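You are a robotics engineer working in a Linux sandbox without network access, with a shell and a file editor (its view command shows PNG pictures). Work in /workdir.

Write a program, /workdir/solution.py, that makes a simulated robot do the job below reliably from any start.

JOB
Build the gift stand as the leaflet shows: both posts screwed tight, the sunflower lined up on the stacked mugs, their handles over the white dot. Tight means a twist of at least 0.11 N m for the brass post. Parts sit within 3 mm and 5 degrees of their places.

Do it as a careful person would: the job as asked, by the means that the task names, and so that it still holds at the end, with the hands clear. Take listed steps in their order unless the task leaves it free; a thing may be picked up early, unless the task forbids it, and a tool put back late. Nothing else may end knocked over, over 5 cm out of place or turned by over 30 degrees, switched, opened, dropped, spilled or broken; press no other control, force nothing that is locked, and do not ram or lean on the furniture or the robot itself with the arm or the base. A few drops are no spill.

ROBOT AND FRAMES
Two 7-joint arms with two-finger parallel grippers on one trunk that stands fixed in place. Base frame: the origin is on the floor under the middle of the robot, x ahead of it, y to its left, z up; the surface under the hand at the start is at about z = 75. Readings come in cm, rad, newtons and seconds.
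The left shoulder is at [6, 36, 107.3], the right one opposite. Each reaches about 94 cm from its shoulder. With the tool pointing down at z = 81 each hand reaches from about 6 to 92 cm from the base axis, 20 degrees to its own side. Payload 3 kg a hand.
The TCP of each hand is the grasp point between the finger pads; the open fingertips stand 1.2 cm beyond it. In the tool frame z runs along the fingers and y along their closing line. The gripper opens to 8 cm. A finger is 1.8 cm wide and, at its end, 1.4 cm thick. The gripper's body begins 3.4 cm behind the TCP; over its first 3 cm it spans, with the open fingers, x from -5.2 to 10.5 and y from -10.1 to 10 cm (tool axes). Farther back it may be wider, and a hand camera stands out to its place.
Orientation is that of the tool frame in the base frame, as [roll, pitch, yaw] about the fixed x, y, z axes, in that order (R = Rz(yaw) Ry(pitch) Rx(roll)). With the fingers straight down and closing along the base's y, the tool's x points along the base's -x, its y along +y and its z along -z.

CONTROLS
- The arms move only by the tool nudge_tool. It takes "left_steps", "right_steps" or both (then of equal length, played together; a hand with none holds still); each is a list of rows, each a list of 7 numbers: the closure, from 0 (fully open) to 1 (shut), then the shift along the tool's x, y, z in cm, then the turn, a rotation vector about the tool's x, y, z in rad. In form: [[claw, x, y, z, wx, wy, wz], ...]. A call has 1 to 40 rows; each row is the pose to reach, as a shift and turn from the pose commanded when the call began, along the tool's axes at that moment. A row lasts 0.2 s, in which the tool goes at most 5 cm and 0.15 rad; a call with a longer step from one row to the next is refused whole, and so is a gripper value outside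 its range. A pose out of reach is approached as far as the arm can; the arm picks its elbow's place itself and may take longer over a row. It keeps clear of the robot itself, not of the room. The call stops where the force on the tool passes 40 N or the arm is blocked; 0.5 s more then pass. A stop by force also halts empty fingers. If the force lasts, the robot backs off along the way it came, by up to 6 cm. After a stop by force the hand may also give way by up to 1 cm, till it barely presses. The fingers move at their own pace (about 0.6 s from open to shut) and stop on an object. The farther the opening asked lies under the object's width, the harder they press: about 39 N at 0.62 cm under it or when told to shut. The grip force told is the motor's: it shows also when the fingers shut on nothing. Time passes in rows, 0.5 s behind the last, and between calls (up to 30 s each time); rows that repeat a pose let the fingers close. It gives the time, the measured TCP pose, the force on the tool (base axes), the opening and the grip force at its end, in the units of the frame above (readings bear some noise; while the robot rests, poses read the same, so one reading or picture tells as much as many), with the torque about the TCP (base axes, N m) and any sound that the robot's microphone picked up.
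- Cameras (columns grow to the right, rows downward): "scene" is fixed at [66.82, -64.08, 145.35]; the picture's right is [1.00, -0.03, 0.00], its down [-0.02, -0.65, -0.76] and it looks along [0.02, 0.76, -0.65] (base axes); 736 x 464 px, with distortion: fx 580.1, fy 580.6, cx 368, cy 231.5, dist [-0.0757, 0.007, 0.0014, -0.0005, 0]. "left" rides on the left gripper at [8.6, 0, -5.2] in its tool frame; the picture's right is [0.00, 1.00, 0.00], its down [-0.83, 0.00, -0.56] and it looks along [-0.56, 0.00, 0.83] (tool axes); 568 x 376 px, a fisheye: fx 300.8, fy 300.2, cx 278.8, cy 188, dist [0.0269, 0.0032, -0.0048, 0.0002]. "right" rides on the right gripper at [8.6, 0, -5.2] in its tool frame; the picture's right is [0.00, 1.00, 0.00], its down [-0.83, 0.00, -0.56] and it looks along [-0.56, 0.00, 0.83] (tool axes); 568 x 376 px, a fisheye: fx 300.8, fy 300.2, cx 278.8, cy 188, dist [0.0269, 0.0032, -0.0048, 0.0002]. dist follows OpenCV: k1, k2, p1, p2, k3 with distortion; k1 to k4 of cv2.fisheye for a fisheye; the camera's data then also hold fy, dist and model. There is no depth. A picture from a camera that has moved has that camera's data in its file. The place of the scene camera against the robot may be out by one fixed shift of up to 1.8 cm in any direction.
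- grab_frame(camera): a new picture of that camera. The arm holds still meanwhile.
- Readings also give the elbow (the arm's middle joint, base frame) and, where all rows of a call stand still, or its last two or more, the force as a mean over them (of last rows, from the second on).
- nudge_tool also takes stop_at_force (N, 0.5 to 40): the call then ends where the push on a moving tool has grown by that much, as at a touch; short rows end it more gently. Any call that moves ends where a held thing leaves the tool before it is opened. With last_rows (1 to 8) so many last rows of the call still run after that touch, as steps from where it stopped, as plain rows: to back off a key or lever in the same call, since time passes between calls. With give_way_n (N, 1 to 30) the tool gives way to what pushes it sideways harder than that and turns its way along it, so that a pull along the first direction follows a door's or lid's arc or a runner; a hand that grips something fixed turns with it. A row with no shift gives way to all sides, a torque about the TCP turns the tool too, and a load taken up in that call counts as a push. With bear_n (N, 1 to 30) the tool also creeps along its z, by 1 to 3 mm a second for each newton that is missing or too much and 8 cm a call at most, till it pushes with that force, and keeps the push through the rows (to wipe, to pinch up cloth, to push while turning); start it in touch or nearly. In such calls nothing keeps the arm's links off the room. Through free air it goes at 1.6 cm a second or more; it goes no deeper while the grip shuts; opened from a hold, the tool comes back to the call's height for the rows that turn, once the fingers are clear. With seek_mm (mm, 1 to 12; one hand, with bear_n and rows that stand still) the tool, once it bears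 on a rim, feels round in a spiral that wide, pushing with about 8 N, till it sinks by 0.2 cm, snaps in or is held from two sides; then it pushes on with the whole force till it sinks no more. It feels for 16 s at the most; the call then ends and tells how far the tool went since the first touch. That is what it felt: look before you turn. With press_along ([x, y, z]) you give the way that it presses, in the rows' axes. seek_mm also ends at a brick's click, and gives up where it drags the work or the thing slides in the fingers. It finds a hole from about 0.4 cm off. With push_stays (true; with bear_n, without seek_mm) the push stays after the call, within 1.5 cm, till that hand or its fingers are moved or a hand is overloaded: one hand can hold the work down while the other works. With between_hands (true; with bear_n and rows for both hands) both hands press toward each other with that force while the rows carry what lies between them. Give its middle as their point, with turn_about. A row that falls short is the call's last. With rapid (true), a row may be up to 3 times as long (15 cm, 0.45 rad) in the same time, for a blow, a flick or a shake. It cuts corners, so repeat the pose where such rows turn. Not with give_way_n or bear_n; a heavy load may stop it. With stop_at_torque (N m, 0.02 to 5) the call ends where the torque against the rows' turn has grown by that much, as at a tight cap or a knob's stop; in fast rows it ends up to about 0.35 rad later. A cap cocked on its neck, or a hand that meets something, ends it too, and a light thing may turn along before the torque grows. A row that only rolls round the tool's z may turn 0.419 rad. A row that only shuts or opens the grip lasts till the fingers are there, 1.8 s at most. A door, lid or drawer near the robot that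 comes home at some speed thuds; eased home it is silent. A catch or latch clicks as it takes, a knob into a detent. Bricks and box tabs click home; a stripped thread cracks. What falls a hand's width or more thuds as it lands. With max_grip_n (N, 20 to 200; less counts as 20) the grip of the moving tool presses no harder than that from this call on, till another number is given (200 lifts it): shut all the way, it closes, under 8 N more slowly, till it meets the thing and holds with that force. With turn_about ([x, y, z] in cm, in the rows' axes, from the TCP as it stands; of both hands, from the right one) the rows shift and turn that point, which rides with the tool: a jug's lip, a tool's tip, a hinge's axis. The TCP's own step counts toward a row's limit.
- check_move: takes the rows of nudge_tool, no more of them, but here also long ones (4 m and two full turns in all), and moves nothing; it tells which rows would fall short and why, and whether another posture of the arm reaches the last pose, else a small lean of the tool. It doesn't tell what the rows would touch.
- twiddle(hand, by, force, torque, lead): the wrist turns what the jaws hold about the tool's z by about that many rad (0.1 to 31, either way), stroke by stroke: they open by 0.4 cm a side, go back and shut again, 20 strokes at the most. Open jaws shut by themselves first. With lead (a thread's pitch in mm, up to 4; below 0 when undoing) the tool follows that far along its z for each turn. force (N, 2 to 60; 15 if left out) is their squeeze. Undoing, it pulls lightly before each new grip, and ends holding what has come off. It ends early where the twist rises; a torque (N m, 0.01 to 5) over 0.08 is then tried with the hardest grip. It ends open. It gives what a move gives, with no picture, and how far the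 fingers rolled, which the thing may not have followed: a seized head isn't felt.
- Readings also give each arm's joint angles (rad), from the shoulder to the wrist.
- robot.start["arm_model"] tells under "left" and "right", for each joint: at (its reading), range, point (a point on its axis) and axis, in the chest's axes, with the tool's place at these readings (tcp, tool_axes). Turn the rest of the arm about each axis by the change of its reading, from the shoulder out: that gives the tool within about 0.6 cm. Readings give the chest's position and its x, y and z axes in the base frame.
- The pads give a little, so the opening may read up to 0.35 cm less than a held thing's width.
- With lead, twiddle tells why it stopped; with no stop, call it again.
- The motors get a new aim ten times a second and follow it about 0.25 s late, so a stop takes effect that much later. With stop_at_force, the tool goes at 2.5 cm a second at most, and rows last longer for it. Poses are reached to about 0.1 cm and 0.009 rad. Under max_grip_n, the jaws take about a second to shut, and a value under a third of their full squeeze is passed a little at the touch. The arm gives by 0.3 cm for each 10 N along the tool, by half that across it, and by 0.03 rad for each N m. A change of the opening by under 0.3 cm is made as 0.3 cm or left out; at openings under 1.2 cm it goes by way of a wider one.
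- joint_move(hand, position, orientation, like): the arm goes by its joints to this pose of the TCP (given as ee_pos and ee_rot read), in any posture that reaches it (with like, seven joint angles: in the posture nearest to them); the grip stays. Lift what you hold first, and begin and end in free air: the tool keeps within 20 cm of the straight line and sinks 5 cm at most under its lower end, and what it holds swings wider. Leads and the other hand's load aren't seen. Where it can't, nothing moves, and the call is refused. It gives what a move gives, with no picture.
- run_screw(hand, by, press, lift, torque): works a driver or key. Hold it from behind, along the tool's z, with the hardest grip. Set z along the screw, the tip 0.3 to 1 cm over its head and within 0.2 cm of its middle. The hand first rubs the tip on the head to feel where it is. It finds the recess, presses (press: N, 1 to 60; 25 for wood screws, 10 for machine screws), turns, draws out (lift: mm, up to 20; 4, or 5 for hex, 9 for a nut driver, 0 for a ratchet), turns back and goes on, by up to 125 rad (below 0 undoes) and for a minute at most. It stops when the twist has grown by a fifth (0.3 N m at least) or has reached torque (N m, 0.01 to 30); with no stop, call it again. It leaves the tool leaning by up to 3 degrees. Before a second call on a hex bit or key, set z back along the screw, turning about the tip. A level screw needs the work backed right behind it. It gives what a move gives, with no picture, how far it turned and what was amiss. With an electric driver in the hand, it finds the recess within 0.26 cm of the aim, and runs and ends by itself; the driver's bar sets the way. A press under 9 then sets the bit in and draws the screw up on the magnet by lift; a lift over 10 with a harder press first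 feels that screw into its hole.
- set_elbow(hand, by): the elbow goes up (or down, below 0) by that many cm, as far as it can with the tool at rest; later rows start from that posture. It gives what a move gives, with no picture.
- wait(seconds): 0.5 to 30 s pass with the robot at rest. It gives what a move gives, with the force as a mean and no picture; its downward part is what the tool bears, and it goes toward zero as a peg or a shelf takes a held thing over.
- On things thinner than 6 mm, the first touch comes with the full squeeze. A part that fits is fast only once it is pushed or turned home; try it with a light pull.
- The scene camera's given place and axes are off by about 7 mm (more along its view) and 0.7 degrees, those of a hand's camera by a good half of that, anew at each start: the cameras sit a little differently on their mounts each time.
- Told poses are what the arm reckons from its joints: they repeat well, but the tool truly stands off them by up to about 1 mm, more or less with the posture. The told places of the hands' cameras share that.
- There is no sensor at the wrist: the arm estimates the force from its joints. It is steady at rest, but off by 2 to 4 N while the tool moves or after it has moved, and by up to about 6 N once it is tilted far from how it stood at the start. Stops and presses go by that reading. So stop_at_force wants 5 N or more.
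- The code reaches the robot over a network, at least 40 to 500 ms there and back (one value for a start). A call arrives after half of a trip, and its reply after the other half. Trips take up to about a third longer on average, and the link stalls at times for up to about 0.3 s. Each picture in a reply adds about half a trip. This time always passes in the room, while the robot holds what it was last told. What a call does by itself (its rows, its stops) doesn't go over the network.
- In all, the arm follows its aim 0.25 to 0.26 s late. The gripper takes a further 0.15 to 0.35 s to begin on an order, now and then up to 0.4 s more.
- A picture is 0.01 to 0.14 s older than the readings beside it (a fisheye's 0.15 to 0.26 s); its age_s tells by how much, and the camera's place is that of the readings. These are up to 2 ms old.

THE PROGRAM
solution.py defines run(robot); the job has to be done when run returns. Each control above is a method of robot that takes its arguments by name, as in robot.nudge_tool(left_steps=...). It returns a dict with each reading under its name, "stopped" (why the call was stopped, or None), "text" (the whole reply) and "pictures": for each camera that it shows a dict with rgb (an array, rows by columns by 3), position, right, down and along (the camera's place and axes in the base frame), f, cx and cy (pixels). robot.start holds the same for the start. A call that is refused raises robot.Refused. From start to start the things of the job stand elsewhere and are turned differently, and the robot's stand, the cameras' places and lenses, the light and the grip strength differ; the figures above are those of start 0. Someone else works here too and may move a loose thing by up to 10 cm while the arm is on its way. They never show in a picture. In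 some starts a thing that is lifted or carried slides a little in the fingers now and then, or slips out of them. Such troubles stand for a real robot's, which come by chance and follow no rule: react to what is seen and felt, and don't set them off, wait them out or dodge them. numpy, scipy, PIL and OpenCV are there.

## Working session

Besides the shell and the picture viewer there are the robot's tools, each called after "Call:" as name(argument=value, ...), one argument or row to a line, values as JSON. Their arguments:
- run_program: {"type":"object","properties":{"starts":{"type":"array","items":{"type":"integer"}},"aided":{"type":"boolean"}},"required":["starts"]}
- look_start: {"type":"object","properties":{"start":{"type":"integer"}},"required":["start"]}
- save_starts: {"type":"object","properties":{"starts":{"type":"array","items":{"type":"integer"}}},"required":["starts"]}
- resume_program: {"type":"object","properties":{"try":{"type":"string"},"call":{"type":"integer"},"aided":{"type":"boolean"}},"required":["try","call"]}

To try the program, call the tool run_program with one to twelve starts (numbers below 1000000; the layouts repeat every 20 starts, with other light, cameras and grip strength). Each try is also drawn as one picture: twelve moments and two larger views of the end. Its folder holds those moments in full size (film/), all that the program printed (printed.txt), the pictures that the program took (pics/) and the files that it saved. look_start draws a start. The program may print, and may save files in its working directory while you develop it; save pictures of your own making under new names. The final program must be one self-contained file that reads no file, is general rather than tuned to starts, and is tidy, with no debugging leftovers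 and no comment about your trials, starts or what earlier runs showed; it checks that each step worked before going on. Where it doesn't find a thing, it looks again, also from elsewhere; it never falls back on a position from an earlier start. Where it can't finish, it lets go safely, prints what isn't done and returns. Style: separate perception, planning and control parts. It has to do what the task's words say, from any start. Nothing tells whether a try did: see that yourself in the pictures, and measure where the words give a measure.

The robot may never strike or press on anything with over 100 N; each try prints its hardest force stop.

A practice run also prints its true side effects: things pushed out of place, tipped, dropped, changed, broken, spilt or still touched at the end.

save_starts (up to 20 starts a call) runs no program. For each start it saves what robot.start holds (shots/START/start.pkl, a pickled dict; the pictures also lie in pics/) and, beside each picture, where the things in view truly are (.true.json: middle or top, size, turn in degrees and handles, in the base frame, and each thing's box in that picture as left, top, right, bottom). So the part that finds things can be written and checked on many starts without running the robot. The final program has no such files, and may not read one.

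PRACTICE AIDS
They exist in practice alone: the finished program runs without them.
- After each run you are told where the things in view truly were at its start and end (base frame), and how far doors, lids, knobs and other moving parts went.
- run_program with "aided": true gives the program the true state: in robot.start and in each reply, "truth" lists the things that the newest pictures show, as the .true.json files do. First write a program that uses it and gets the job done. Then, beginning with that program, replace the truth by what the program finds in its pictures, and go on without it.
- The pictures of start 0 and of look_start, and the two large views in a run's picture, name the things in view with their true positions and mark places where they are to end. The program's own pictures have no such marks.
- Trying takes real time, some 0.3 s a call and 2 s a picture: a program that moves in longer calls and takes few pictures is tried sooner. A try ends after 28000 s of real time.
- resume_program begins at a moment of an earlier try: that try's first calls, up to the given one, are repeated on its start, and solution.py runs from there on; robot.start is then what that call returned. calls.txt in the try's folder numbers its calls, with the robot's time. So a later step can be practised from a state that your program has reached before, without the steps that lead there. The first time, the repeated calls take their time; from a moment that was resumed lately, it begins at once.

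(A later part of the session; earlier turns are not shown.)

```bash
cd /workdir; cat src/g_plan.py
```

```text
# ======================================================================================
# Planning: grasps, and transfers of a part from one place to another
# ======================================================================================

PAD_MIDDLE = 0.25
STAND_OFF, LEAST_LIFT, HOVER = 5.0, 3.0, 1.0 + SLIDE_ROOM
POST_HOLD = (0, 0, 18.3)
LEAST_CLEARANCE, AMPLE_CLEARANCE, CLEARANCE_WORTH = 0.1, 0.7, 1.5
HOPELESS = -9.0
IN_PLACE = ((pose(), 0.0),)


@dataclass(eq=False)
class Grasp:
    """The tool's pose in a part's frame, the part's width there, and the openings before and after.

    For a low grasp the fingertips feel their way on down to what the part lies on.
    """
    tool: np.ndarray
    width: float
    opening: float
    release: float
    merit: float
    low: bool = False


def grasp(point, azimuth, pitch, camera_up, widths, merit):
    axes = tool_axes(azimuth * DEG, pitch * DEG, camera_up)
    return Grasp(pose(point - PAD_MIDDLE * axes[:, 2], axes), *widths, merit)


def post_grasp(pitch, camera_up):
    return grasp(POST_HOLD, 0, pitch, camera_up, (2.1, 4.5, 3.4), -0.01 * abs(pitch - 25) - 0.2 * camera_up)


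def mug_grasps():
    """Grasps across the body and, for a mug at the end of the reach, short ones and ones over the handle."""
    for side in (0, 180):
        for azimuth in range(side - 60, side + 61, 10):
            for pitch in (0, 15, 30, 42, 52):
                yield grasp((0, 0, 3.9), azimuth, pitch, True, (5.5, 8.0, 7.0), -0.01 * abs(pitch - 35))
            for pitch in (10, 20, 30):
                yield grasp((0, 0, 3.9), azimuth, pitch, False, (5.5, 8.0, 7.0), -0.3 - 0.01 * abs(pitch - 15))
            for pitch in (45, 52, 60):
                yield grasp(4.1 * Z - 0.55 * heading(azimuth * DEG), azimuth, pitch, True, (5.5, 8.0, 7.0), -0.6)
        for azimuth, pitch in itertools.product((80, 90, 100), (45, 52, 60)):
            yield grasp((0.9, 0, 3.3), side + azimuth, pitch, True, (7.25, 8.0, 8.0), -0.7)


def coaster_grasps():
    """Grasps by the faces at the near corner, and from above by the edges."""
    for (x, z), pitch in itertools.product(((-2.0, 6.35), (-2.8, 6.35), (-2.9, 6.8)), (20, 25, 35, 45, 55)):
        yield grasp((x, 0, z), 0, pitch, True, (0.5, 1.4, 1.3), -0.01 * abs(pitch - 40) - 0.5 * (z - 6.35))
    for azimuth, pitch in itertools.product((-90, 90), (0, 10, 20, 30, 40)):
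        yield grasp((0, 0, 5.9), azimuth, pitch, False, (7.0, 8.0, 7.8), -0.01 * abs(pitch - 10))


def bar_grasps():
    """Grasps across the bar anywhere along it, also with the fingers barely open for a tight spot."""
    for y, (tips, opening) in itertools.product(np.arange(-11, 11.1, 0.5), ((0.2, 4.0), (0.3, 2.9))):
        for pitch, camera_up in [*((up, True) for up in (0, 15, 30, 40)), *((down, False) for down in (0, 10, 20))]:
            height = tips + (FINGER_TIP - PAD_MIDDLE) * np.cos(pitch * DEG) + 0.9 * np.sin(pitch * DEG)
            merit = 0.2 * (opening - 4) - 0.02 * abs(y) - (0.004 if camera_up else 0.01) * pitch
            yield grasp((0, y, height), -90, pitch, camera_up, (2.4, opening, opening), merit)


def spoon_grasps():
    """Grasps by the bowl's faces, at pitches that leave the handle in the camera's sight."""
    for pitch, camera_up in ((22, True), (32, True), (15, False), (25, False), (35, False)):
        for height in (9.3, 9.6):
            merit = -0.01 * abs(pitch - 25) - 0.2 * camera_up + 0.7 * (9.3 - height)
            yield grasp((-0.25, 0, height), 0, pitch, camera_up, (0.4, 1.8, 1.3), merit)


# For a part that lies: where along it the fingertips may hold it, how far under its middle they stop, the widths.
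LOW_HOLDS = {POST: ((11.5, 10.0, 13.0), 0.55, (0.92, 2.2, 2.2)),
             SPOON: ((5.6, 4.8), 0.15, (0.57, 1.6, 1.3)),
             COASTER: ((4.6, 3.6, 5.6), -0.1, (7.0, 8.0, 7.8))}


def low_grasps(part):
    """Grasps from above for a part that lies, leaning so far that the hand can also hold it upright."""
    heights, depth, widths = LOW_HOLDS[part.shape]
    x, y, _ = -part.frame[2, :3]
    azimuth = np.arctan2(y, 0 if part.shape is COASTER else x)
    for height, pitch, camera_up in itertools.product(heights, (45, 51, 57, 63, 69, 78, 90), (False, True)):
        corner = (FINGER_TIP - PAD_MIDDLE) * np.sin(pitch * DEG) + 0.9 * np.cos(pitch * DEG)
        point, merit = height * Z + (depth - corner) * heading(azimuth), -0.15 * abs(height - heights[0])
        yield replace(grasp(point, azimuth / DEG, pitch, camera_up, widths, merit - 0.3), low=True)


def turns_about_z(count):
    return np.array([upright((0, 0, 0), 2 * np.pi * index / count) for index in range(count)])


@dataclass
class Seat:
    """On its way down a part meets the rim, then comes to rest, at these heights over its place.

    It goes in when it is off by less than the play. It is lowered to the last height, or till it is stopped,
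    and then moved by the sway against the wall toward which it leans.
    """
    rim: float
    rest: float
    play: float
    last: float = -0.5
    sway: float = 0.0


@dataclass
class Handling:
    """How a kind of part is held, which of its poses look alike, and how it is seated on the stand.

    The leeway lists, with their merits, the poses against its place in which it may be let go.
    A coaster is let go leaning a little on a wall: with its foot mid-slot, it leans least whichever way it tips.
    """
    grasps: list
    symmetries: np.ndarray
    seat: Seat
    leeway: tuple = IN_PLACE


TABLE_SEAT = Seat(0.0, 0.0, 0.5)
HANDLING = {
    POST: Handling([post_grasp(pitch, True) for pitch in range(25, 46, 5)], turns_about_z(24),
                   Seat(1.2, 0.4, 0.15, -0.1)),
    MUG: Handling(list(mug_grasps()), turns_about_z(1), Seat(RECESS_DEPTH, 0.0, 0.1)),
    COASTER: Handling(list(coaster_grasps()), turns_about_z(1), Seat(SLOT_DEPTH, 0.0, 0.05, 0.08, 0.13),
                      [(pose(high * Z, rot(X * lean * DEG)), -high) for high in (0, 0.5) for lean in (-1.7, 1.7)]),
    BAR: Handling(list(bar_grasps()), turns_about_z(2), Seat(1.5, 0.0, 0.1),
                  [(pose(rotation=rot(Y * tilt * DEG)), 0.05 * tilt) for tilt in (0, -3, -6)]),
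    SPOON: Handling(list(spoon_grasps()), turns_about_z(1), Seat(7.2, 0.0, 0.18, 0.12))}
# A spoon that is held by its handle is let go while it is only part way in its hole.
RESCUE = {**HANDLING, SPOON: Handling([], turns_about_z(1), Seat(3.8, 0.0, 0.18, 0.0),
                                      [(shifted(turn, 3.4 * Z), -0.5 * abs(turn[0, 1])) for turn in turns_about_z(24)]),
          POST: replace(HANDLING[POST], grasps=[])}
COASTER_TURNS = [turned(flip, Y * n * np.pi / 2, COASTER.centre) for flip in turns_about_z(2) for n in range(4)]
SCREW_GRASPS = [post_grasp(pitch, up) for pitch in (15, 25, 35, 45) for up in (False, True)]


@dataclass
class Access:
    """A way for an arm to get at a part at a site, with the shift from there to the stand-off.

    Against the site, the part is held in the pose held, and settles into the pose alike when it is let go.
    """
    site: object
    arm: Arm
    grasp: Grasp
    held: np.ndarray
    alike: np.ndarray
    retreat: np.ndarray
    score: float

    @property
    def frame(self):
        return self.site.part.frame @ self.held

    @property
    def tool(self):
        return self.frame @ self.grasp.tool


def ease_at(arm, frames, grasps, lift):
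    """For each grasp and frame: the arm's ease at the grasp and with the part lifted."""
    tools = frames[None] @ np.array([one.tool for one in grasps])[:, None]
    return np.minimum(arm.posture(tools).ease, arm.posture(pose(lift * Z) @ tools).ease)


def lift_of(room, part):
    """How far a part must be lifted to be well free of what it stands in or between."""
    return next((height + SLIDE_ROOM for height in np.arange(LEAST_LIFT - SLIDE_ROOM, 9.1, 0.5)
                 if separation(part.at(shifted(part.frame, height * Z)), room.points) > 0.9), LEAST_LIFT)


class Site:
    """Where a part is to be put into a seat, or else taken from, with the ways to get at it by each key (arm, grasp).

    A key counts less for each time that it is among the doubted ones.
    hopes gives the best score that a key can have, as far as is known.
    """

    def __init__(self, room, part, seat=None, leeway=IN_PLACE, grasps=None, doubted=(), lift=None):
        grasps, symmetries = grasps or HANDLING[part.shape].grasps, HANDLING[part.shape].symmetries
        self.room, self.part, self.taking, self.leeway = room, replace(part), seat is None, leeway
        self.lift = lift or (seat.rim + HOVER if seat else lift_of(room, part))
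        self.seat = seat or Seat(self.lift - HOVER, 0.0, 0.12, 0.05)
        offsets, merits = zip(*leeway)
        self.variants = [(offset @ alike, alike) for offset in offsets for alike in symmetries]
        self.frames, merits = part.frame @ np.array(self.variants)[:, 0], np.repeat(merits, len(symmetries))
        self.scores, self.found = {}, {}
        for arm in ARMS:
            for one, ease in zip(grasps, ease_at(arm, self.frames, grasps, self.lift)):
                if ease.max() > 0:
                    doubts = sum(arm is other and np.allclose(one.tool, old.tool, atol=0.1) for other, old in doubted)
                    merit = merits + one.merit - 0.5 * doubts
                    self.scores[arm, one] = np.where(ease > 0, np.sqrt(np.abs(ease)) + merit, HOPELESS)
        self.hopes = {key: scores.max() + CLEARANCE_WORTH for key, scores in self.scores.items()}

    def access(self, key):
        if key not in self.found:
            best, scores = None, self.scores[key]
            for index in np.argsort(-scores):
                if scores[index] > HOPELESS and (best is None or best.score < scores[index] + CLEARANCE_WORTH - 0.1):
                    new = self.examine(*key, index)
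                    best = new if new and (best is None or new.score > best.score) else best
            self.found[key], self.hopes[key] = best, best.score if best else HOPELESS
        return self.found[key]

    def access_as_held(self, arm, one):
        """The best way, if any, to put the part here with a grasp that was not planned."""
        site = Site(self.room, self.part, self.seat, self.leeway, [one])
        return site.access((arm, one)) if (arm, one) in site.scores else None

    def examine(self, arm, one, index):
        frame = self.frames[index]
        tool, opening = frame @ one.tool, one.opening if self.taking else one.release
        if separation(Thing("hand", hand_shape(opening), tool), self.room.points, LEAST_CLEARANCE) < LEAST_CLEARANCE:
            return None
        own = self.part.at(frame).surface()

        def clearance(shifts, opening, least, leaving):
            for there in (shifted(tool, shift) for shift in shifts):
                if least > LEAST_CLEARANCE:
                    least = min(least, self.room.clearance(arm, there, opening))
                    if leaving:
                        apart = separation(arm.parts(there, opening)[0], own, AMPLE_CLEARANCE)
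                        least = least if apart > (opening - one.width) / 2 - 0.05 else min(least, apart)
            return least

        least = clearance([0 * Z], opening, AMPLE_CLEARANCE, True)
        least = clearance(np.outer((0.3, 1), self.lift * Z), one.width, least, False)
        best, retreat = LEAST_CLEARANCE, None
        for way in (-tool[:3, 2], Z, unit(-tool[:3, 2] * (1, 1, 0) + 0.2 * Z)):
            if best < least - 0.03 and arm.posture(shifted(tool, STAND_OFF * way)).ease > 0:
                have = clearance(np.outer((0.8, 2.2, STAND_OFF), way), opening, least, True)
                best, retreat = (have, STAND_OFF * way) if have > best + 0.02 else (best, retreat)
        if retreat is not None:
            score = self.scores[arm, one][index] + CLEARANCE_WORTH * best / AMPLE_CLEARANCE
            return Access(self, arm, one, *self.variants[index], retreat, score)

    def leading(self, count):
        """Some of the best accesses."""
        keys = sorted(self.hopes, key=self.hopes.get, reverse=True)
        return list(itertools.islice(filter(None, map(self.access, keys)), count))

    def best(self):
        """The score of the best access."""
        while self.hopes and (key := max(self.hopes, key=self.hopes.get)) not in self.found:
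            self.access(key)
        return max(self.hopes.values(), default=HOPELESS)


@dataclass
class Transfer:
    pick: Access
    put: Access
    score: float


@dataclass
class Move:
    """A part's move to its place, with the best way to make it if there is any."""
    part: Thing
    source: Site
    target: Site
    way: Transfer

    @property
    def score(self):
        return self.way.score if self.way else HOPELESS


def joint_score(*scores):
    return 0.7 * min(scores) + 0.15 * sum(scores) if min(scores) > HOPELESS else HOPELESS


def transfers(source, target):
    """Yields the ways to carry a part between two sites with one grasp, the best first."""
    def hope(key):
        return joint_score(source.hopes.get(key, HOPELESS), target.hopes[key])

    hopes = {key: hope(key) for key in target.hopes if hope(key) > HOPELESS}
    while hopes:
        key = max(hopes, key=hopes.get)
        expected = hopes.pop(key)
        if source.access(key) and target.access(key):
            if hope(key) > expected - 0.05:
                yield Transfer(source.access(key), target.access(key), hope(key))
            else:
                hopes[key] = hope(key)


def rescues(room, part, places, doubted):
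    """Yields the moves of a part that has fallen over to each of some places, in each of its like poses."""
    handling = RESCUE[part.shape]
    for turn in COASTER_TURNS if part.shape is COASTER else [pose()]:
        lying = part.at(part.frame @ turn)
        grasps = [*handling.grasps, *low_grasps(lying)]
        source = Site(room, lying, grasps=grasps, doubted=doubted)
        for place in places:
            target = Site(room, place, handling.seat, handling.leeway, grasps)
            yield Move(part, source, target, next(transfers(source, target), None))


def depth_in(area, points):
    return min(cv2.pointPolygonTest(area, (float(x), float(y)), True) for x, y, _ in points)


def free_spots(room, part, area):
    """Upright poses of a part on free table within an area, and how roomy each is."""
    low = room.points[room.points[:, 2] < room.table + 10] * (1, 1, 0)
    places = [np.r_[area.mean(0), 0] + shift for shift in lattice(0.7 * np.ptp(area, axis=0), 2.0)]
    spots = [part.at(pose(place + room.table * Z) @ turn)
             for place in places if depth_in(area, [place]) > 1.5 and np.linalg.norm(low - place, axis=1).min() > 2.5
             for turn in turns_about_z(24)[:24 // len(HANDLING[part.shape].symmetries)]]
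    spots = [spot for spot in spots if depth_in(area, apply(spot.frame, part.shape.corners)) > -4]
    space = np.array([separation(spot, room.points, 5) for spot in spots])
    return np.array([spot.frame for spot in spots])[space > 1.3], space[space > 1.3]


def stopover(source, target, area):
    """The best transfer to a free spot in an area of the table, scored with the way on from there to the target."""
    part, symmetries = source.part, HANDLING[source.part.shape].symmetries
    spots, space = free_spots(target.room, part, area)
    frames, ends = (spots[:, None] @ symmetries).reshape(-1, 4, 4), []
    for site in (source, target):
        hope = np.full(len(spots), HOPELESS)
        for end in site.leading(40):
            ease = ease_at(end.arm, frames, [end.grasp], LEAST_LIFT).reshape(len(spots), -1).max(1)
            score = np.minimum(end.score, CLEARANCE_WORTH + ease + end.grasp.merit) + 0.1 * ease
            hope = np.maximum(hope, np.where(ease > 0.2, score, HOPELESS))
        ends.append(hope)
    hopes, best = np.min(ends, 0) + 0.05 * (np.sum(ends, 0) + space), None
    for _ in range(40):
        index = np.argmax(hopes)
        if hopes[index] < -5 or best and best.score > hopes[index] - 0.6:
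            break
        spot = part.at(spots[index])
        alike = np.linalg.norm((spots - spots[index])[:, :2, (0, 3)] * (8, 1), axis=(1, 2)) < 4.5
        hopes[alike], hopes[index] = hopes[alike] - 0.15, HOPELESS
        onward = next(transfers(Site(target.room, spot), target), None)
        there = onward and next(transfers(source, Site(source.room, spot, TABLE_SEAT)), None)
        if there and not (best and best.score > joint_score(there.score, onward.score)):
            best = replace(there, score=joint_score(there.score, onward.score))
    return best


@dataclass
class Drag:
    """Shut fingertips bear on a part at this tool pose, and draw it along by the shift."""
    arm: Arm
    tool: np.ndarray
    shift: np.ndarray


def presses(room, bar, shift):
    """Yields the drags that shift a bar, as (score, drag)."""
    for arm, turn, y, lean in itertools.product(ARMS, turns_about_z(2), range(-10, 11, 2), range(-20, 21, 5)):
        axes = tool_axes(0, lean * DEG)
        tool = bar.frame @ turn @ pose((0, y, 1.2) - FINGER_TIP * axes[:, 2], axes)
        path = [shifted(tool, share * shift) for share in np.linspace(0, 1, 7)]
        path += [shifted(end, height * Z) for end in (path[0], path[-1]) for height in (2, STAND_OFF)]
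        if arm.posture(np.array(path)).ease.min() > 0.3:
            least = min(room.clearance(arm, there, 0.0) for there in path)
            lead = np.dot(tool[:3, 3] - bar.position, unit(shift))
            if least > LEAST_CLEARANCE:
                yield min(least, 1.0) + 0.03 * lead - 0.015 * abs(lean), Drag(arm, tool, shift)


def drag_of(room, bar, area):
    """The shortest drag, if there is one, that draws a hemmed-in bar lengthwise to where it is well grasped."""
    for length in sorted(range(-12, 13), key=abs)[1:]:
        there = bar.at(shifted(bar.frame, length * bar.frame[:3, 1]))
        if separation(there, room.points) > -0.1 and depth_in(area, [there.position]) > 3:
            if Site(room, there).best() > 1.5:
                for _, drag in best_first(presses(room, bar, there.position - bar.position)):
                    return drag


def stroke_of(site):
    """The accesses along the best clockwise arc, a multiple of 30 degrees long, on which an arm can turn a post."""
    arcs = [(0, [])]
    for (arm, one), scores in site.scores.items():
        rolls = arm.posture(site.frames @ one.tool).roll
        ways = [site.examine(arm, one, index) if score > HOPELESS else None for index, score in enumerate(scores)]
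        for start, count in itertools.product(range(len(ways)), (3, 5, 7)):
            indices = start - np.arange(count)
            arc, haste = [ways[index] for index in indices], np.abs(np.diff(rolls[indices])).max()
            if all(arc) and haste < 0.65:
                arcs.append((min(way.score for way in arc) + 0.3 * count - haste, arc))
    return best_first(arcs)[0][1]


# ======================================================================================
# Planning: where to look from
# ======================================================================================

CAMERA_DIP, VIEW_CLEARANCE = 56, 4.0

# Where the hands' cameras look over the kit from: the eye's place from the base, azimuth, pitch, camera up.
SURVEYS = {
    "left": [((-20, 8, 29), -15, 0, False), ((-6, 18, 30), -105, 0, False),
             ((-2, 14, 35), -10, 34, True), ((-16, 10, 32), -10, 34, True)],
    "right": [((-24, -24, 29), 30, 0, False), ((-10, -34, 31), 100, 0, False),
              ((-2, -12, 36), 15, 34, True), ((-15, -10, 33), 15, 34, True)]}


def lookout(arm, eye, azimuth, pitch, camera_up):
    """The tool pose that puts the camera at the eye, turned off the azimuth as far as the arm needs."""
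    turns = [tool_axes((azimuth + off) * DEG, pitch * DEG, camera_up) for off in (0, 10, -10, 20, -20, 35, -35)]
    tools = [pose(eye - axes @ CAMERA[:3, 3], axes) for axes in turns]
    return max(tools, key=lambda tool: min(arm.posture(tool).ease, 0.3))


def vantages(arm, room, blockers, points, direction):
    """Yields clear tool poses from which an arm's camera sees some points along a direction, the best first."""
    scored = []
    for azimuth, dip, distance in itertools.product(range(-150, 151, 15), (22, 32, 45, 60), (24, 32, 42)):
        axes = tool_axes(azimuth * DEG, (CAMERA_DIP - dip) * DEG, False)
        sight = axes @ CAMERA[:3, 2]
        eye = points.mean(0) - distance * sight
        tool = pose(eye - axes @ CAMERA[:3, 3], axes)
        if (ease := arm.posture(tool).ease) > 0.25:
            shown = 1 - np.any([thing.hides(eye, points) for thing in blockers], axis=0).mean()
            scored.append((shown + 0.7 * abs(sight @ direction) + 0.3 * min(ease, 0.7) - 0.012 * distance, tool))
    for _, tool in best_first(scored):
        apart = min(separation(part, room.points, VIEW_CLEARANCE) for part in arm.parts(tool, FULL_OPENING))
        if apart >= VIEW_CLEARANCE and room.margins(arm, tool, FULL_OPENING)[1] > TRAVEL_MARGINS[1]:
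            yield tool


def parking(arm, tool):
    """A pose out of the other arm's and the fixed camera's way, with the hand rolled much as it is."""
    roll = np.clip(arm.coordinates(tool)[5], 0, np.pi)
    position = np.array([46, 41 * arm.sign, 106])
    return pose(position, arm.unrolled(position, (0, 0)) @ rot(Z * arm.sign * roll))
```

```bash
cd /workdir; cat src/f_arm.py src/h_control.py
```

```text
# ======================================================================================
# Planning: what the arms reach, and ways that keep clear of things
# ======================================================================================

UPPER_ARM, FOREARM, FOREARM_SKEW = 32.66, 39.28, 12.1 * DEG
FLANGE_BACK, WRIST_OFFSET, LINK_RADIUS = 20.7, 8.8, 6.0
ROLL_MIDDLE, JOINT_TRAVEL, SINGULAR_BEND = 45 * DEG, 164 * DEG, -0.25
TRAVEL_MARGINS, MARGIN_SLOPES = np.array([1.5, 6.0]), np.array([0.1, 0.4])
SLIDE_ROOM = 2.0


@dataclass
class Posture:
    """An arm's posture with the elbow up. Its ease is 1 well within the arm's limits and 0 at one."""
    flange: np.ndarray
    wrist: np.ndarray
    elbow: np.ndarray
    roll: np.ndarray
    ease: np.ndarray


@dataclass(frozen=True)
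class Arm:
    """Rolls count about the tool's z, toward the side on which the last joint has more travel."""
    side: str
    sign: int

    @property
    def shoulder(self):
        return np.array([6, 36 * self.sign, 107.3])

    def posture(self, tools):
        fingers = tools[..., :3, 2]
        flange, outward = tools[..., :3, 3] - FLANGE_BACK * fingers, 0 * fingers
        for _ in range(4):
            wrist = flange - WRIST_OFFSET * outward
            stretch, ahead = np.linalg.norm(wrist - self.shoulder, axis=-1), unit(wrist - self.shoulder)
            up = unit(Z - ahead[..., 2:] * ahead)
            cosine = (stretch ** 2 + FOREARM ** 2 - UPPER_ARM ** 2) / (2 * stretch * FOREARM)
            rise = np.arccos(np.minimum(cosine, 1))[..., None]
            forearm = ahead * np.cos(rise + FOREARM_SKEW) - up * np.sin(rise + FOREARM_SKEW)
            outward = unit(forearm - dot(forearm, fingers)[..., None] * fingers - SINGULAR_BEND * outward)
        elbow = wrist - FOREARM * (ahead * np.cos(rise) - up * np.sin(rise))
        roll = np.arctan2(dot(outward, tools[..., :3, 1]), -dot(outward, tools[..., :3, 0]))
        roll = wrap(self.sign * roll - ROLL_MIDDLE)
        bend = np.arctan2(dot(forearm, outward), dot(forearm, fingers)) - SINGULAR_BEND
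        swivel = np.arccos(np.clip(dot(np.cross(outward, fingers), np.cross(up, ahead)), -1, 1))
        wrist_room = bend * np.sin(np.minimum(JOINT_TRAVEL - swivel, np.pi / 2))
        ease = np.minimum.reduce([(UPPER_ARM + FOREARM - stretch) / 2.5, (JOINT_TRAVEL - np.abs(roll)) / 0.4,
                                  (wrist_room - 0.3) / 0.5, np.ones_like(bend)])
        return Posture(flange, wrist, elbow, roll + ROLL_MIDDLE, ease)

    def parts(self, tool, opening):
        """The hand and the links behind it, as things."""
        posture = self.posture(tool)
        links = [(posture.flange, posture.wrist), (posture.wrist, posture.elbow)]
        return [Thing("arm", hand_shape(round(opening, 1)), tool),
                *(Thing("arm", shape, pose(start, rot(swing(Z, end - start))))
                  for shape, (start, end) in zip(LINKS, links))]

    def unrolled(self, position, lean):
        azimuth = np.arctan2(*(position - self.shoulder)[1::-1])
        return rot([*lean, 0]) @ rot(Z * azimuth) @ TOOL_DOWN

    def coordinates(self, tool):
        """Position, lean and roll: straight lines in these keep the last joint within its travel."""
        lean = swing(-Z, tool[:3, 2])[:2]
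        roll = self.sign * yaw_of(self.unrolled(tool[:3, 3], lean).T @ tool[:3, :3])
        joint = self.posture(tool).roll
        return np.r_[tool[:3, 3], lean, joint + wrap(roll - joint)]

    def leg(self, start, end, step, turn):
        """Poses from one (left out) to another, no further apart than a step and a turn."""
        first, last = self.coordinates(start), self.coordinates(end)
        count = max(1, int(np.ceil(gap(start, end)[0] / step)))
        while True:
            poses = [pose(at[:3], self.unrolled(at[:3], at[3:5]) @ rot(Z * self.sign * at[5]))
                     for at in np.linspace(first, last, count + 1)]
            widest = max(gap(a, b)[1] for a, b in zip(poses, poses[1:]))
            if widest <= turn:
                return poses[1:]
            count = int(count * widest / turn) + 1


ARMS = [Arm("left", 1), Arm("right", -1)]
LINKS = [Shape([rod(2 * LINK_RADIUS - 1, -4, WRIST_OFFSET + 4)]), Shape([rod(2 * LINK_RADIUS, -4, FOREARM)])]


class Room:
    """The table's height and the things on it that the arms must keep clear of."""

    def __init__(self, table, things):
        self.table, self.points = table, surface_of(things)

    def area(self):
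        """The polygon that the things' feet span, which is surely table."""
        return cv2.convexHull(np.float32(self.points[self.points[:, 2] < self.table + 1, :2]))[:, 0]

    def margins(self, arm, tool, opening, load=None):
        """How far an arm and its load, should that slide down, are from the things, and how high over the table."""
        parts = arm.parts(tool, opening)
        if load:
            parts += [load.at(shifted(tool @ load.local, -sag * Z)) for sag in (0, SLIDE_ROOM)]
        height = min(apply(part.frame, part.shape.corners)[:, 2].min() for part in parts) - self.table
        return np.array([min(separation(part, self.points) for part in parts), height])

    def clearance(self, arm, tool, opening):
        return min(self.margins(arm, tool, opening) * (1, 4))


def detours(arm, tool):
    back = unit((arm.shoulder - tool[:3, 3]) * (1, 1, 0))
    return [shifted(tool, back * far + Z * high) for far in (0, 7, 15) for high in (0, 4, 9, 15, 22)]


def routes(room, arm, start, end, opening, load=None):
    """Yields lists of waypoints from one tool pose to another, the shortest clear one first."""
    ends = [(tool, room.margins(arm, tool, opening, load)) for tool in (start, end)]
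    nodes = detours(arm, start) + detours(arm, end)
    last = len(nodes) // 2

    def passable(tool, share):
        need = np.min([TRAVEL_MARGINS, *(have - 0.25 + MARGIN_SLOPES * gap(tool, at)[0] for at, have in ends)], 0)
        return (arm.posture(tool).ease > -0.25
                and np.all(room.margins(arm, tool, opening, load) > np.minimum(need, share * need)))

    @lru_cache(None)
    def clear(first, second, share):
        return first == second or all(passable(tool, share)
                                      for tool in arm.leg(nodes[first], nodes[second], 1.5, 0.12)[::-1])

    def length(chain):
        return sum(gap(nodes[a], nodes[b])[0] + (a != b) for a, b in zip(chain, chain[1:]))

    chains = sorted(((0, out, back, last) for out in range(last) for back in range(last, len(nodes))), key=length)
    for share in (1.0, 0.4):
        for _, out, back, _ in chains:
            if clear(0, out, share) and clear(back, last, share) and clear(out, back, share):
                yield [nodes[index] for index in dict.fromkeys((out, back, last)) if index]


# ======================================================================================
# Control: one hand
# ======================================================================================

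MOST_ROWS, WIDEST_TURN = 40, 2.0
TRAVEL_STEP, TRAVEL_TURN = 3.0, 0.12
TOUCH_FORCE = 6.0
LEAST_PLAY = 0.08
STROKE_STEP, THREAD_TURNS, TIGHT_TWIST = 7.5 * DEG, 4, 0.13
GIVE = 0.02


class Mishap(Exception):
    """A step went wrong in a way that looking again and trying again may put right."""

    def __init__(self, what, lost=None):
        super().__init__(what)
        self.lost = lost


class Hand:
    """Moves an arm by tool poses in the base frame, and keeps its latest readings.

    aim is the commanded pose, frame the measured one, and load the part that it holds.
    """

    def __init__(self, robot, arm):
        self.robot, self.arm, self.mount = robot, arm, Offset()
        self.load, self.load_width, self.opening = None, 0.0, FULL_OPENING
        self.read(robot.start)
        self.aim = self.frame

    def read(self, reply):
        position, angles, self.force, self.torque, self.width, self.joints, self.elbow = (
            reply[f"{self.arm.side}_{name}"]
            for name in ("ee_pos", "ee_rot", "force", "wrist_torque", "grip_width", "joint angles", "elbow"))
        self.frame = pose(position, Rotation.from_euler("xyz", angles).as_matrix())
        self.stopped = reply.get("stopped")

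    def parts(self, tool=None):
        return self.arm.parts(self.frame if tool is None else tool, self.width)

    def rows(self, poses, openings):
        """The poses as rows for the robot, with turns that grow on past half a revolution."""
        rows, turn = [], np.zeros(3)
        for step, opening in zip(inverse(self.aim) @ np.array(poses), openings):
            short = rotvec_of(step)
            turn = min(short, short - 2 * np.pi * unit(short), key=lambda other: np.linalg.norm(other - turn))
            rows.append([1 - opening / FULL_OPENING, *step[:3, 3].tolist(), *turn.tolist()])
        return {f"{self.arm.side}_steps": rows}

    def play(self, poses, openings=None, **options):
        """Goes through the poses; tells whether the last one was reached without a stop."""
        openings = openings or [self.opening] * len(poses)
        while poses:
            chunk = list(itertools.takewhile(lambda tool: gap(self.aim, tool)[1] < WIDEST_TURN, poses[:MOST_ROWS]))
            poses, widths, openings = poses[len(chunk):], openings[:len(chunk)], openings[len(chunk):]
            self.read(self.robot.nudge_tool(**self.rows(chunk, widths), **options))
            self.aim = self.reached([self.aim, *chunk]) if self.stopped else chunk[-1]
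            self.opening = widths[-1]
            self.check_load()
            distance, angle = gap(self.aim, self.frame)
            if distance > 0.6 or angle > 0.05:
                self.aim = self.frame
                return False
            if self.stopped:
                return False
        return True

    def check_load(self):
        if self.load and (self.width < self.load_width / 2 or "left the tool" in (self.stopped or "")):
            part = self.load
            self.unload()
            raise Mishap(f"the {part.name} slipped out of the fingers", lost=part)

    def take(self, part, grasp):
        """Notes a part as held by a grasp, with the fingers having centred it along their closing line."""
        miss = inverse(part.frame @ grasp.tool) @ self.frame
        held = grasp.tool @ pose(miss[:3, 3] * (1, 0, 1), rot(rotvec_of(miss) * Y))
        self.load, self.load_width, part.carrier, part.local = part, self.width, self, inverse(held)

    def unload(self):
        if self.load:
            self.load.ride(None)
        self.load = None

    def reached(self, path):
        """The pose on a path that is nearest to the measured one, which is what a stop leaves commanded."""
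        poses = [between(a, b, share) for a, b in zip(path, path[1:]) for share in np.linspace(0, 1, 11)]
        return min(poses, key=lambda tool: np.dot(gap(tool, self.frame), (1, 10)))

    def rest(self):
        """Lets the arm come to rest, and brings the aim toward the pose that is then measured."""
        self.read(self.robot.wait(seconds=0.8))
        self.aim = between(self.aim, self.frame, 0.3)
        self.check_load()

    def grip(self, opening):
        if opening != self.opening:
            self.play([self.aim], [opening])

    def release(self, opening, retreat):
        self.unload()
        self.grip(opening)
        self.slide(shifted(self.aim, retreat), force=10.0)

    def wrench(self):
        """The level force on the tool and the torque about the vertical, at rest."""
        self.read(self.robot.wait(seconds=0.5))
        return np.r_[self.force[:2], self.torque[2]]

    def bear(self, poses, force, **options):
        """Goes through poses while bearing down with a force."""
        self.play(poses, bear_n=force, press_along=(-Z @ self.aim[:3, :3]).tolist(), **options)
        self.aim = self.frame

    def slide(self, goal, step=0.5, force=None):
        """Goes straight to a pose, or until the push has grown by a force; tells whether it got there."""
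        distance, angle = gap(self.aim, goal)
        count = int(max(distance / step, angle / (0.1 * min(step, 1)))) + 1
        poses = [between(self.aim, goal, share) for share in np.linspace(0, 1, count + 1)[1:]]
        return self.play(poses, **({"stop_at_force": force} if force else {}))

    def lower(self, goal, seat):
        """Lowers the load into a seat, whose heights count from a tool pose; tells whether it went in."""
        def seated():
            return self.frame[2, 3] - goal[2, 3] < seat.rest + 0.22

        heights = [seat.rim + 0.4]
        while heights[-1] > seat.last:
            sliding = seat.rest + 0.6 < heights[-1] < seat.rim - 0.4
            heights.append(max(heights[-1] - (0.3 if sliding else 0.1), seat.last))
        path = [shifted(goal, height * Z) for height in heights]
        if self.slide(path[0], 0.4, TOUCH_FORCE) and self.play(path[1:], stop_at_force=TOUCH_FORCE):
            return True
        if not self.stopped:
            raise Mishap(f"the {self.arm.side} arm does not reach down to the seat")
        if not seated() and seat.play < LEAST_PLAY and self.frame[2, 3] < path[0][2, 3]:
            self.bear([self.aim] * 2, 8.0, seek_mm=2)
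        return seated()

    def set_down(self, table):
        height = apply(self.load.frame, self.load.shape.corners)[:, 2].min() - table
        self.slide(shifted(self.aim, -height * Z), 0.4, TOUCH_FORCE)
        self.release(min(self.width + 1, FULL_OPENING), STAND_OFF * Z)

    def drag(self, drag):
        """Bears with the shut fingertips on a thing, draws it along, and rises off it."""
        self.slide(shifted(drag.tool, 0.5 * Z), 0.5, TOUCH_FORCE)
        self.slide(shifted(drag.tool, -0.5 * Z), 0.1, TOUCH_FORCE)
        shares = np.linspace(0, 1, min(MOST_ROWS, int(np.linalg.norm(drag.shift) / 0.25)))
        self.bear([shifted(self.aim, share * drag.shift) for share in shares], TOUCH_FORCE)
        self.slide(shifted(self.aim, STAND_OFF * Z))

    def stroke(self, path, steps, grasp):
        """Turns a post by some steps of a path and lets go; gives the push and the twist that it bore back."""
        behind = min(range(len(path)), key=lambda index: gap(path[index], self.aim)[1])
        shut = [*path[:steps + 1], path[steps]]
        done = self.play([*path[behind::-1], *shut], [grasp.release] * (behind + 1) + [0.0] * len(shut))
        if not done or abs(self.width - grasp.width) > 0.5:
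            raise Mishap("a stroke on the post went wrong")
        held = self.wrench()
        self.grip(grasp.release)
        return held - self.wrench()

    def tighten(self, path, grasp):
        """Screws in a post by strokes along a path of poses, a stroke step apart; tells whether it got tight.

        The path follows the post's push, so as to stay on its axis. Once the post is home, the fingers slip on it.
        """
        longest, felt = len(path) - 1, 0
        running = [longest] * round(THREAD_TURNS * 2 * np.pi / STROKE_STEP / longest)
        tightening = [max(2, min(longest, 8) - count % 4) for count in range(24)]
        for count, steps in enumerate(running + tightening, 1 - len(running)):
            *push, twist = self.stroke(path, steps, grasp)
            path = [shifted(tool, GIVE * np.r_[push, 0]) for tool in path]
            felt += count > 0 and twist > TIGHT_TWIST
            if felt >= 2 and count >= 3:
                return True
        return False

    def along(self, waypoints):
        legs = zip([self.aim, *waypoints], waypoints)
        return [tool for start, end in legs for tool in (*self.arm.leg(start, end, TRAVEL_STEP, TRAVEL_TURN), end)]

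    def reaches(self, poses):
        rows = self.rows(poses[::-(len(poses) // MOST_ROWS + 1)][::-1], itertools.repeat(self.opening))
        return "fall short" not in self.robot.check_move(**rows)["text"]

    def travel(self, goal, room):
        """Goes to a pose by a way that keeps clear of the room; tells whether there was one."""
        ways = routes(room, self.arm, self.aim, goal, self.width, self.load)
        paths = (self.along(waypoints) for waypoints in itertools.islice(ways, 8))
        path = next(filter(self.reaches, paths), None)
        if path and not self.play(path):
            raise Mishap(f"the {self.arm.side} arm was stopped on its way")
        return path is not None

    def twisted(self):
        """Whether the shoulder or the wrist stands the wrong way round, or the elbow is not where plans expect it."""
        astray = np.linalg.norm(self.elbow - self.arm.posture(self.frame).elbow)
        return abs(self.joints[0]) > 2 or self.joints[5] < SINGULAR_BEND or astray > 24

    def untwist(self, goal):
        """Goes by the joints, through free air, to a pose in which the elbow is up."""
        like = [0.0, 0.0, 0.0, 2.2, 0.0, 1.0, -float(self.arm.posture(goal).roll)]
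        angles = Rotation.from_matrix(goal[:3, :3]).as_euler("xyz").tolist()
        with contextlib.suppress(self.robot.Refused):
            self.read(self.robot.joint_move(
                hand=self.arm.side, position=goal[:3, 3].tolist(), orientation=angles, like=like))
            self.aim = self.frame
            self.check_load()
```

```bash
cd /workdir; for f in rep replay surv fall fall2 dry calv putv resc; do echo "--- $f"; cat dev/$f.py; done; cat dev/lg.sh dev/ed.py; ls runs | tail -30
```

```text
--- rep
from lib import *
import glob as G,os
SHAPES={k:v for k,v in list(globals().items()) if isinstance(v,Shape)}
def unname(n): return SHAPES[n] if isinstance(n,str) else Shape([Solid(*s) for s in n])
def rd(r): return sorted(G.glob('/workdir/runs/%s*'%r))[0] if not os.path.isdir('/workdir/runs/'+r) else '/workdir/runs/'+r
def calls(r): return [int(os.path.basename(f)[1:5]) for f in sorted(G.glob(rd(r)+'/v*.pkl'))]
def vload(r,n,W=None,M=None):
    d=pickle.load(open(rd(r)+'/v%04d.pkl'%n,'rb')); S=d['state']
    if W is None: W={k:Thing(k,unname(s),f) for k,(s,f) in S['things'].items()}
    if os.path.exists(rd(r)+'/mount.pkl'): S['mount']=pickle.load(open(rd(r)+'/mount.pkl','rb'))
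    arms=[p for a in ARMS for p in a.parts(S['hands'][a.side]['tool'],S['hands'][a.side]['width'])]
    m=M[d['cam']] if M else Offset(S['mount'] if d['cam']=='scene' else S['hands'][d['cam']]['mount'])
    v=View(d['pic'],None if d['cam']=='scene' else S['hands'][d['cam']]['tool'],m,arms,W); v.cam=d['cam']; v.S=S; v.truth=d['truth']
    return v
def resid(pairs,key=lambda r:(round(float(r['radius']),2),round(float(r['centre'][2])//1.0),r['face'].any()),reach=3):
    D={}
    for v,t in pairs:
        tr=trace(v,t)
        if not len(tr.points): continue
        m,c=nearest_edges(v,tr,reach); sc=np.linalg.norm(tr.points-v.eye,axis=1)/v.lens[1]
        for i,mi,ci,s in zip(tr.rows,m,c,sc): D.setdefault(key(t.shape.outline[i]),[]).append((mi*s,ci,mi))
    for k in sorted(D):
        a=np.array(D[k]); g=a[a[:,1]>.3]
        print(k,len(a),'found %.2f'%(len(g)/len(a)),'med %.3f cm %.2f px'%(np.median(g[:,0]),np.median(g[:,2])) if len(g) else '',end=' | ')
    print()
--- replay
# replay.py layout : smoke test of the built solution.py against the ideal robot, with real vision code on a recorded picture
import sys,os,pickle,types,numpy as np
from fake import Fake,world
import lib,rep
os.makedirs('/tmp/rp_start61',exist_ok=True); os.chdir('/tmp/rp_start61')
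M=types.ModuleType('sol'); sys.modules['sol']=M; exec(compile(open('/workdir/solution.py').read(),'solution.py','exec'),vars(M))
S=pickle.load(open(sorted(rep.G.glob(rep.rd(sys.argv[1])+'/s0*.pkl'))[0],'rb'))
pics={v.cam:v.picture for v in (rep.vload(sys.argv[1],n) for n in rep.calls(sys.argv[1])[:9])}
class R(Fake):
    def grab_frame(s,camera): return dict(s.reply(),pictures={camera:pics[camera]})
r=R()
def survey(job): r.job=job; M.restore(job,S)
M.Job.survey=survey
def ok(f):
    def g(v,p,*a):
        fr=p.frame; v[0].sees(p.surface(),p.name); p.frame=a[0] if a else fr; return 1
    return g
for n in ('track_carrier','track_resting','track_held','track_seated'): setattr(M,n,ok(getattr(M,n)))
M.run(r); os.system("grep -v 's     [lr] ' log.txt | cut -c1-150 | tail -%s"%(sys.argv[2] if len(sys.argv)>2 else 25))
--- surv
# surv.py runs : redo the survey offline
from calv import *
from evalp import true,errs
import cProfile,pstats
for r in sys.argv[1:]:
    if r[0]=='-': continue
    pr=cProfile.Profile(); '-p' in sys.argv and pr.enable()
    t=time.time(); fixed,vs,M,W=survey_views(r); base=find_base([fixed]); t1=time.time()
    ok=calibrate(vs,base); W['base']=base; t2=time.time(); find_kit(vs,W); calibrate_fixed(fixed)
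    bad=[]
    for n in PARTS:
        if n in W and (x:=true(vs,W[n])):
            d,y,tl=errs(W[n],x)
            if np.abs(d).max()>.25 or abs(y)>2 or abs(tl)>2: bad.append('%s %s %.1f %.1f'%(n,d,y,tl))
    print(r,ok,'%.2f'%support(vs,base),len(W),'cpu %.0f'%(time.time()-t),[n for n in PARTS if n not in W],'min',sorted((round(float(support(vs,W[n])),2),n) for n in PARTS if n in W)[:1],bad,flush=True)
    if '-p' in sys.argv: pr.disable(); pstats.Stats(pr).sort_stats('cumtime').print_stats(22)
import resource; print('peak MB',resource.getrusage(resource.RUSAGE_SELF).ru_maxrss//1024)
--- fall
from rep import *
KEY={'post':'brass post','spoon':'mocha spoon','coaster':'sunflower coaster','bar':'bamboo bar'}
def scene(r,cs=None):
    cs=cs or calls(r)[-9:]; v=vload(r,cs[-1]); W=v.things; vs=[vload(r,n,W) for n in cs[:-1]]+[v]
    for k,c in v.S['riding'].items(): W[k].ride(W[c])
    T={}
    for v in vs:
        for x in v.truth or []: T[x['name'],tuple(np.round(x['centre']))]=x
    return vs,W,list(T.values())
def drops(r):
    for l in open(rd(r)+'/log.txt'):
        if ' DROP ' in l:
            a,b=l.split(' DROP ')[1].split('['); n=' '.join(a.split()[:-1]); t=np.array(b.strip()[:-1].split(),float)
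            yield n,Thing(n,SHAPES[n.split()[-1].upper() if 'mug' in n else n.split()[0].upper()],pose(t[:3],rot(t[3:]*DEG)))
def truths(T,W,n):
    key=KEY.get(n.split()[0],n.split()[0]+' st')
    return [x for x in T if key in x['name'] and 'rack' not in x['name'] and min([9]+[np.linalg.norm(t.centre-x['centre']) for t in W.values() if t.name.split()[0]==n.split()[0]])>1]
ALL=['031_start%d'%r for r in [43,46,49,51,52,53,65,67,68,74,77,78]]
def truepose(vs,n,shape,x):
    """fit from the truth, trying the ambiguous signs"""
    c=np.array(x['centre']); best=None
    for dy in (0,90,180,270):
        for sg in (1,-1):
            t=x['tilt'] if shape is not COASTER else x['tilt']-90
            f=pose(c,rot(Z*(x['yaw']+dy)*DEG)@rot(X*sg*t*DEG))@pose(-shape.centre)
            p=refitted(vs,Thing(n,shape,f),freedom(.15,.05,pose(shape.centre)),(4,3,2,2)); e=evidence(vs,p)
            if best is None or e>best[0]: best=e,p
    return best[1]
def register(vs,W):
    fit([(v,t) for v in vs for t in W.values()],{v.offset:freedom(.15,.002) for v in vs},(4,3,2))
--- fall2
from fall import *
kinds=sys.argv[2].split(',') if len(sys.argv)>2 else None
sup=[]; _s=support
import lib
for r in ALL[int(sys.argv[1])::2]:
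    vs,W,T=scene(r); track_carrier(vs,W['base']); ps=[p for n,p in drops(r)]
    for p in ps[::-1]:
        n=p.name; t=time.time(); X_=truths(T,W,n)
        if kinds and n.split()[0] not in kinds and n.split()[-1] not in kinds:
            continue
        ok=find_part(vs,p,18)
        if ok: W[n]=p
        x=min(X_,key=lambda x:np.linalg.norm(p.centre-x['centre']),default=None)
        print(r[4:],n,'%.0fs'%(time.time()-t),ok,'s %.2f'%support(vs+metal_views(vs,p),p),x and ('d %.2f'%np.linalg.norm(p.centre-x['centre']),x['centre'],x['tilt']),'tilt %.0f'%(tilt_of(p.frame)/DEG),p.carrier and p.carrier.name,'yaw %.0f'%wrap(yaw_of(p.frame)/DEG-x['yaw'],360 if p.shape is MUG else 90) if x else '',flush=True)
        if ok: pickle.dump({k:(v.frame) for k,v in W.items()},open('/tmp/found_%s.pkl'%r,'wb'))
import resource; print('peak MB',resource.getrusage(resource.RUSAGE_SELF).ru_maxrss//1024)
--- dry
from lib import *
from lay import LAY
def world(st):
    T=LAY[st]; g=lambda k:[t for t in T if k in t['name']]; s=g('brass')[0]['centre'][1]+17; W={}
    def add(n,sh,f): W[n]=Thing(n,sh,f)
    add('base',BASE,upright((81.9,3.5+s,77))); add('rest',BAR_REST,upright((71.75,3.5+s,75)))
    for (n,(sh,pn,ps,pl)),p in zip(RACKS.items(),((85.2,-17),(69.85,-17),(63.2,-4.03))):
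        add(n,sh,upright((p[0],p[1]+s,75)))
        for i,q in enumerate(pl): W['%s %d'%(pn,i+1)]=Thing('%s %d'%(pn,i+1),ps,pose(q),W[n])
    for n in MUG_HUES:
        t=g(n.split()[0]+' st')[0]; add(n,MUG,upright(np.r_[t['centre'][:2],75]-.85*heading(t['yaw']*DEG),t['yaw']*DEG))
    t=g('bamboo')[0]; add('bar',BAR,upright(np.r_[t['centre'][:2],t['foot_top_z'][0]],(t['yaw']+90)*DEG))
    return W
def desc(a):
    R=a.tool[:3,:3]; f=R[:,2]; up=R[:,0]@(unit(f*[1,1,0]) if np.hypot(*f[:2])>.05 else X)>0
    return ('~' if not np.allclose(a.held,a.alike) else '')+'%s az%.0f p%.0f%s %.1f'%(a.arm.side[0],np.arctan2(*(f if np.hypot(*f[:2])>.05 else R[:,0])[1::-1])/DEG,np.arccos(-f[2])/DEG,'U' if up else 'D',a.score)
--- calv
from rep import *
def survey_views(r):
    cs=calls(r)[:9]; M={k:Offset() for k in ('left','right','scene')}; W={}
    vs=[vload(r,n,W,M) for n in cs]
    return vs[0],vs[1:],M,W
if __name__=='__main__':
  for r in sys.argv[1:]:
    fixed,vs,M,W=survey_views(r)
    S=pickle.load(open(sorted(G.glob(rd(r)+'/s0*.pkl'))[0],'rb'))
    base=Thing('base',BASE,shifted(S['things']['base'][1],[.5,.5,0]))
    calibrate(vs,base)
    print(r,tw(base.frame),tw(M['left'].frame),tw(M['right'].frame))
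    print('  base',np.array([support([v],base) for v in vs]),'pads',np.array([support([View(v.picture,v.tool,v.mount,[],{})],Thing('p',PADS,v.tool)) for v in vs]))
    print('  offs',np.array([np.linalg.norm(v.offset.frame[:3,3]) for v in vs]), 'cam in tool',[ (inverse(v.tool)@v.told)[:3,3].round(2).tolist() for v in vs[3:6]])
--- putv
# putv.py run call [call...] : draw the views of a look (at or before each call) with the things as they were then thought to be
from rep import *
def pair(r,n):
    """the views of the inspection that ends at call n"""
    cs=calls(r); i=cs.index(min(cs,key=lambda c:abs(c-n))); ns=cs[i-1:i+1] if cs[i]-cs[i-1]<=2 else [cs[i]]
    v=vload(r,ns[0]); W=v.things; vs=[v]+[vload(r,k,W) for k in ns[1:]]
    R=v.S['riding']
    for k in R: W[k].ride(W[R[k] if isinstance(R,dict) else 'base'])
    ld=v.S['hands'][v.cam]['load'] if v.cam!='scene' else None
    return vs,W,(W[ld[0]] if ld else None)
if __name__=='__main__':
  ims=[]
  for a in sys.argv[2:]:
    r,a=a.split(':') if ':' in a else (sys.argv[1],a)
    vs,W,p=pair(r,int(a)); B=W['base']; track_carrier(vs,B)
    if p: track_held(vs,p)
    for v in vs: ims.append(overlay(v,[t for t in W.values() if t is p or B in t.bearers()],crop='all' if v.cam=='scene' else False,size=(568,376)))
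  sheet(ims,4 if len(ims)>6 else 2 if len(ims)<5 else 3)
--- resc
# resc.py kind n : can the planner rescue parts from made-up landings?
from fake import *
kind,N=sys.argv[1],int(sys.argv[2]); rng=np.random.default_rng(int(sys.argv[3]) if len(sys.argv)>3 and sys.argv[3][0]!='-' else 0); ok=0; ims=[]
def stagejob(st,kind,k):
    R=Fake(); job=R.job=Job(R); W=job.things; W.update(world(st)); B=W['base']
    W['leaflet']=Thing('leaflet',LEAFLET,pose((99,B.position[1],75),rot(Y*LEAFLET_LEAN))); job.area=job.room().area()
    for step in STEPS:
        mine=kind in step.names[0]; places=list(step.places); rng.shuffle(places) if kind!='coaster' else None
        for n,q in list(zip(step.names,step.places))[:k if mine else 9]:
            W[n].carrier=W[step.carrier]; W[n].local=q; job.placed[n]=q
        if mine: return job,step,W[step.names[k]]
for i in range(N):
    st=int(rng.choice([0,2,3,4,5,7,8,9,10,12,1])); job,step,p=stagejob(st,kind,rng.integers({'post':2,'bar':1}.get(kind,4)) if kind in('post','coaster','spoon','bar') else 0)
    a,b=p.centre,job.places(step)[rng.integers(len(job.places(step)))].centre
    c=(a+(b-a)*rng.uniform(0,1))*(1,1,0)+np.r_[rng.normal(0,5,2),0]+(heading(rng.uniform(0,7))*8 if kind=='post' else 0); c[0]=np.clip(c[0],58,95)
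    g=relief([t for t in job.things.values() if t is not p],75)
    L=[shifted(f,cs[0]) for f,cs in landings(p.shape,g,c[None]) if kind!='post' or tilt_of(f)>.3]
    yaw=rng.uniform(0,7) if kind!='coaster' else rng.normal(0,.3)
    f=min(L,key=lambda f:abs(wrap(np.arctan2(f[1,0],f[0,0])-yaw))+.3*apply(f,p.shape.centre)[2])
    p.carrier=None; p.frame=f@upright((0,0,0),rng.uniform(-1,1)*(kind=='spoon'))
    if p.centre[2]>81: continue
    t=time.time(); parts=[job.things[n] for n in step.names if n not in job.placed]
    m=job.stray_move(p,parts,job.places(step)); ok+=bool(m.way)
    print(st,p.name,(p.centre-job.base.position*(1,1,0)).round(1),'axis az %.0f tilt %.0f'%(np.arctan2(f[1,2],f[0,2])/DEG,tilt_of(f)/DEG),'%.0fs'%(time.time()-t),m.way and '%s > %s %s'%(desc(m.way.pick),desc(m.way.put),m.way.pick.grasp.low) or 'NONE src %.1f'%max(mm.source.best() for mm in rescues(job.room(p),p,job.places(step)[:1],[])),flush=True)
print(ok)
#!/bin/bash
# lg.sh run : log without plain moves
cat /workdir/runs/$1*/log.txt | grep -v 's     [lr] ' | cut -c1-${2:-210}
def sub(f,a,b):
    f='/workdir/src/'+f.replace('.py','')+'.py' if '/' not in f else f
    s=open(f).read(); assert s.count(a)==1,(f,a[:60],s.count(a)); open(f,'w').write(s.replace(a,b))
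def span(f,a,z,b):
    """replace from the start of a up to (not including) z; z=None: to the end"""
    f='/workdir/src/'+f.replace('.py','')+'.py' if '/' not in f else f
    s=open(f).read(); assert s.count(a)==1,(f,a[:60],s.count(a)); i=s.index(a); j=len(s) if z is None else s.index(z,i+1)
    open(f,'w').write(s[:i]+b+s[j:])
030_start51
030_start52
030_start53
030_start67
030_start68
030_start74
030_start76
030_start77
030_start78
031_start43
031_start46
031_start49
031_start51
031_start52
031_start53
031_start65
031_start67
031_start68
031_start74
031_start77
031_start78
032_start65
033_start81
033_start84
033_start86
033_start87
033_start90
033_start92
033_start95
033_start96
```

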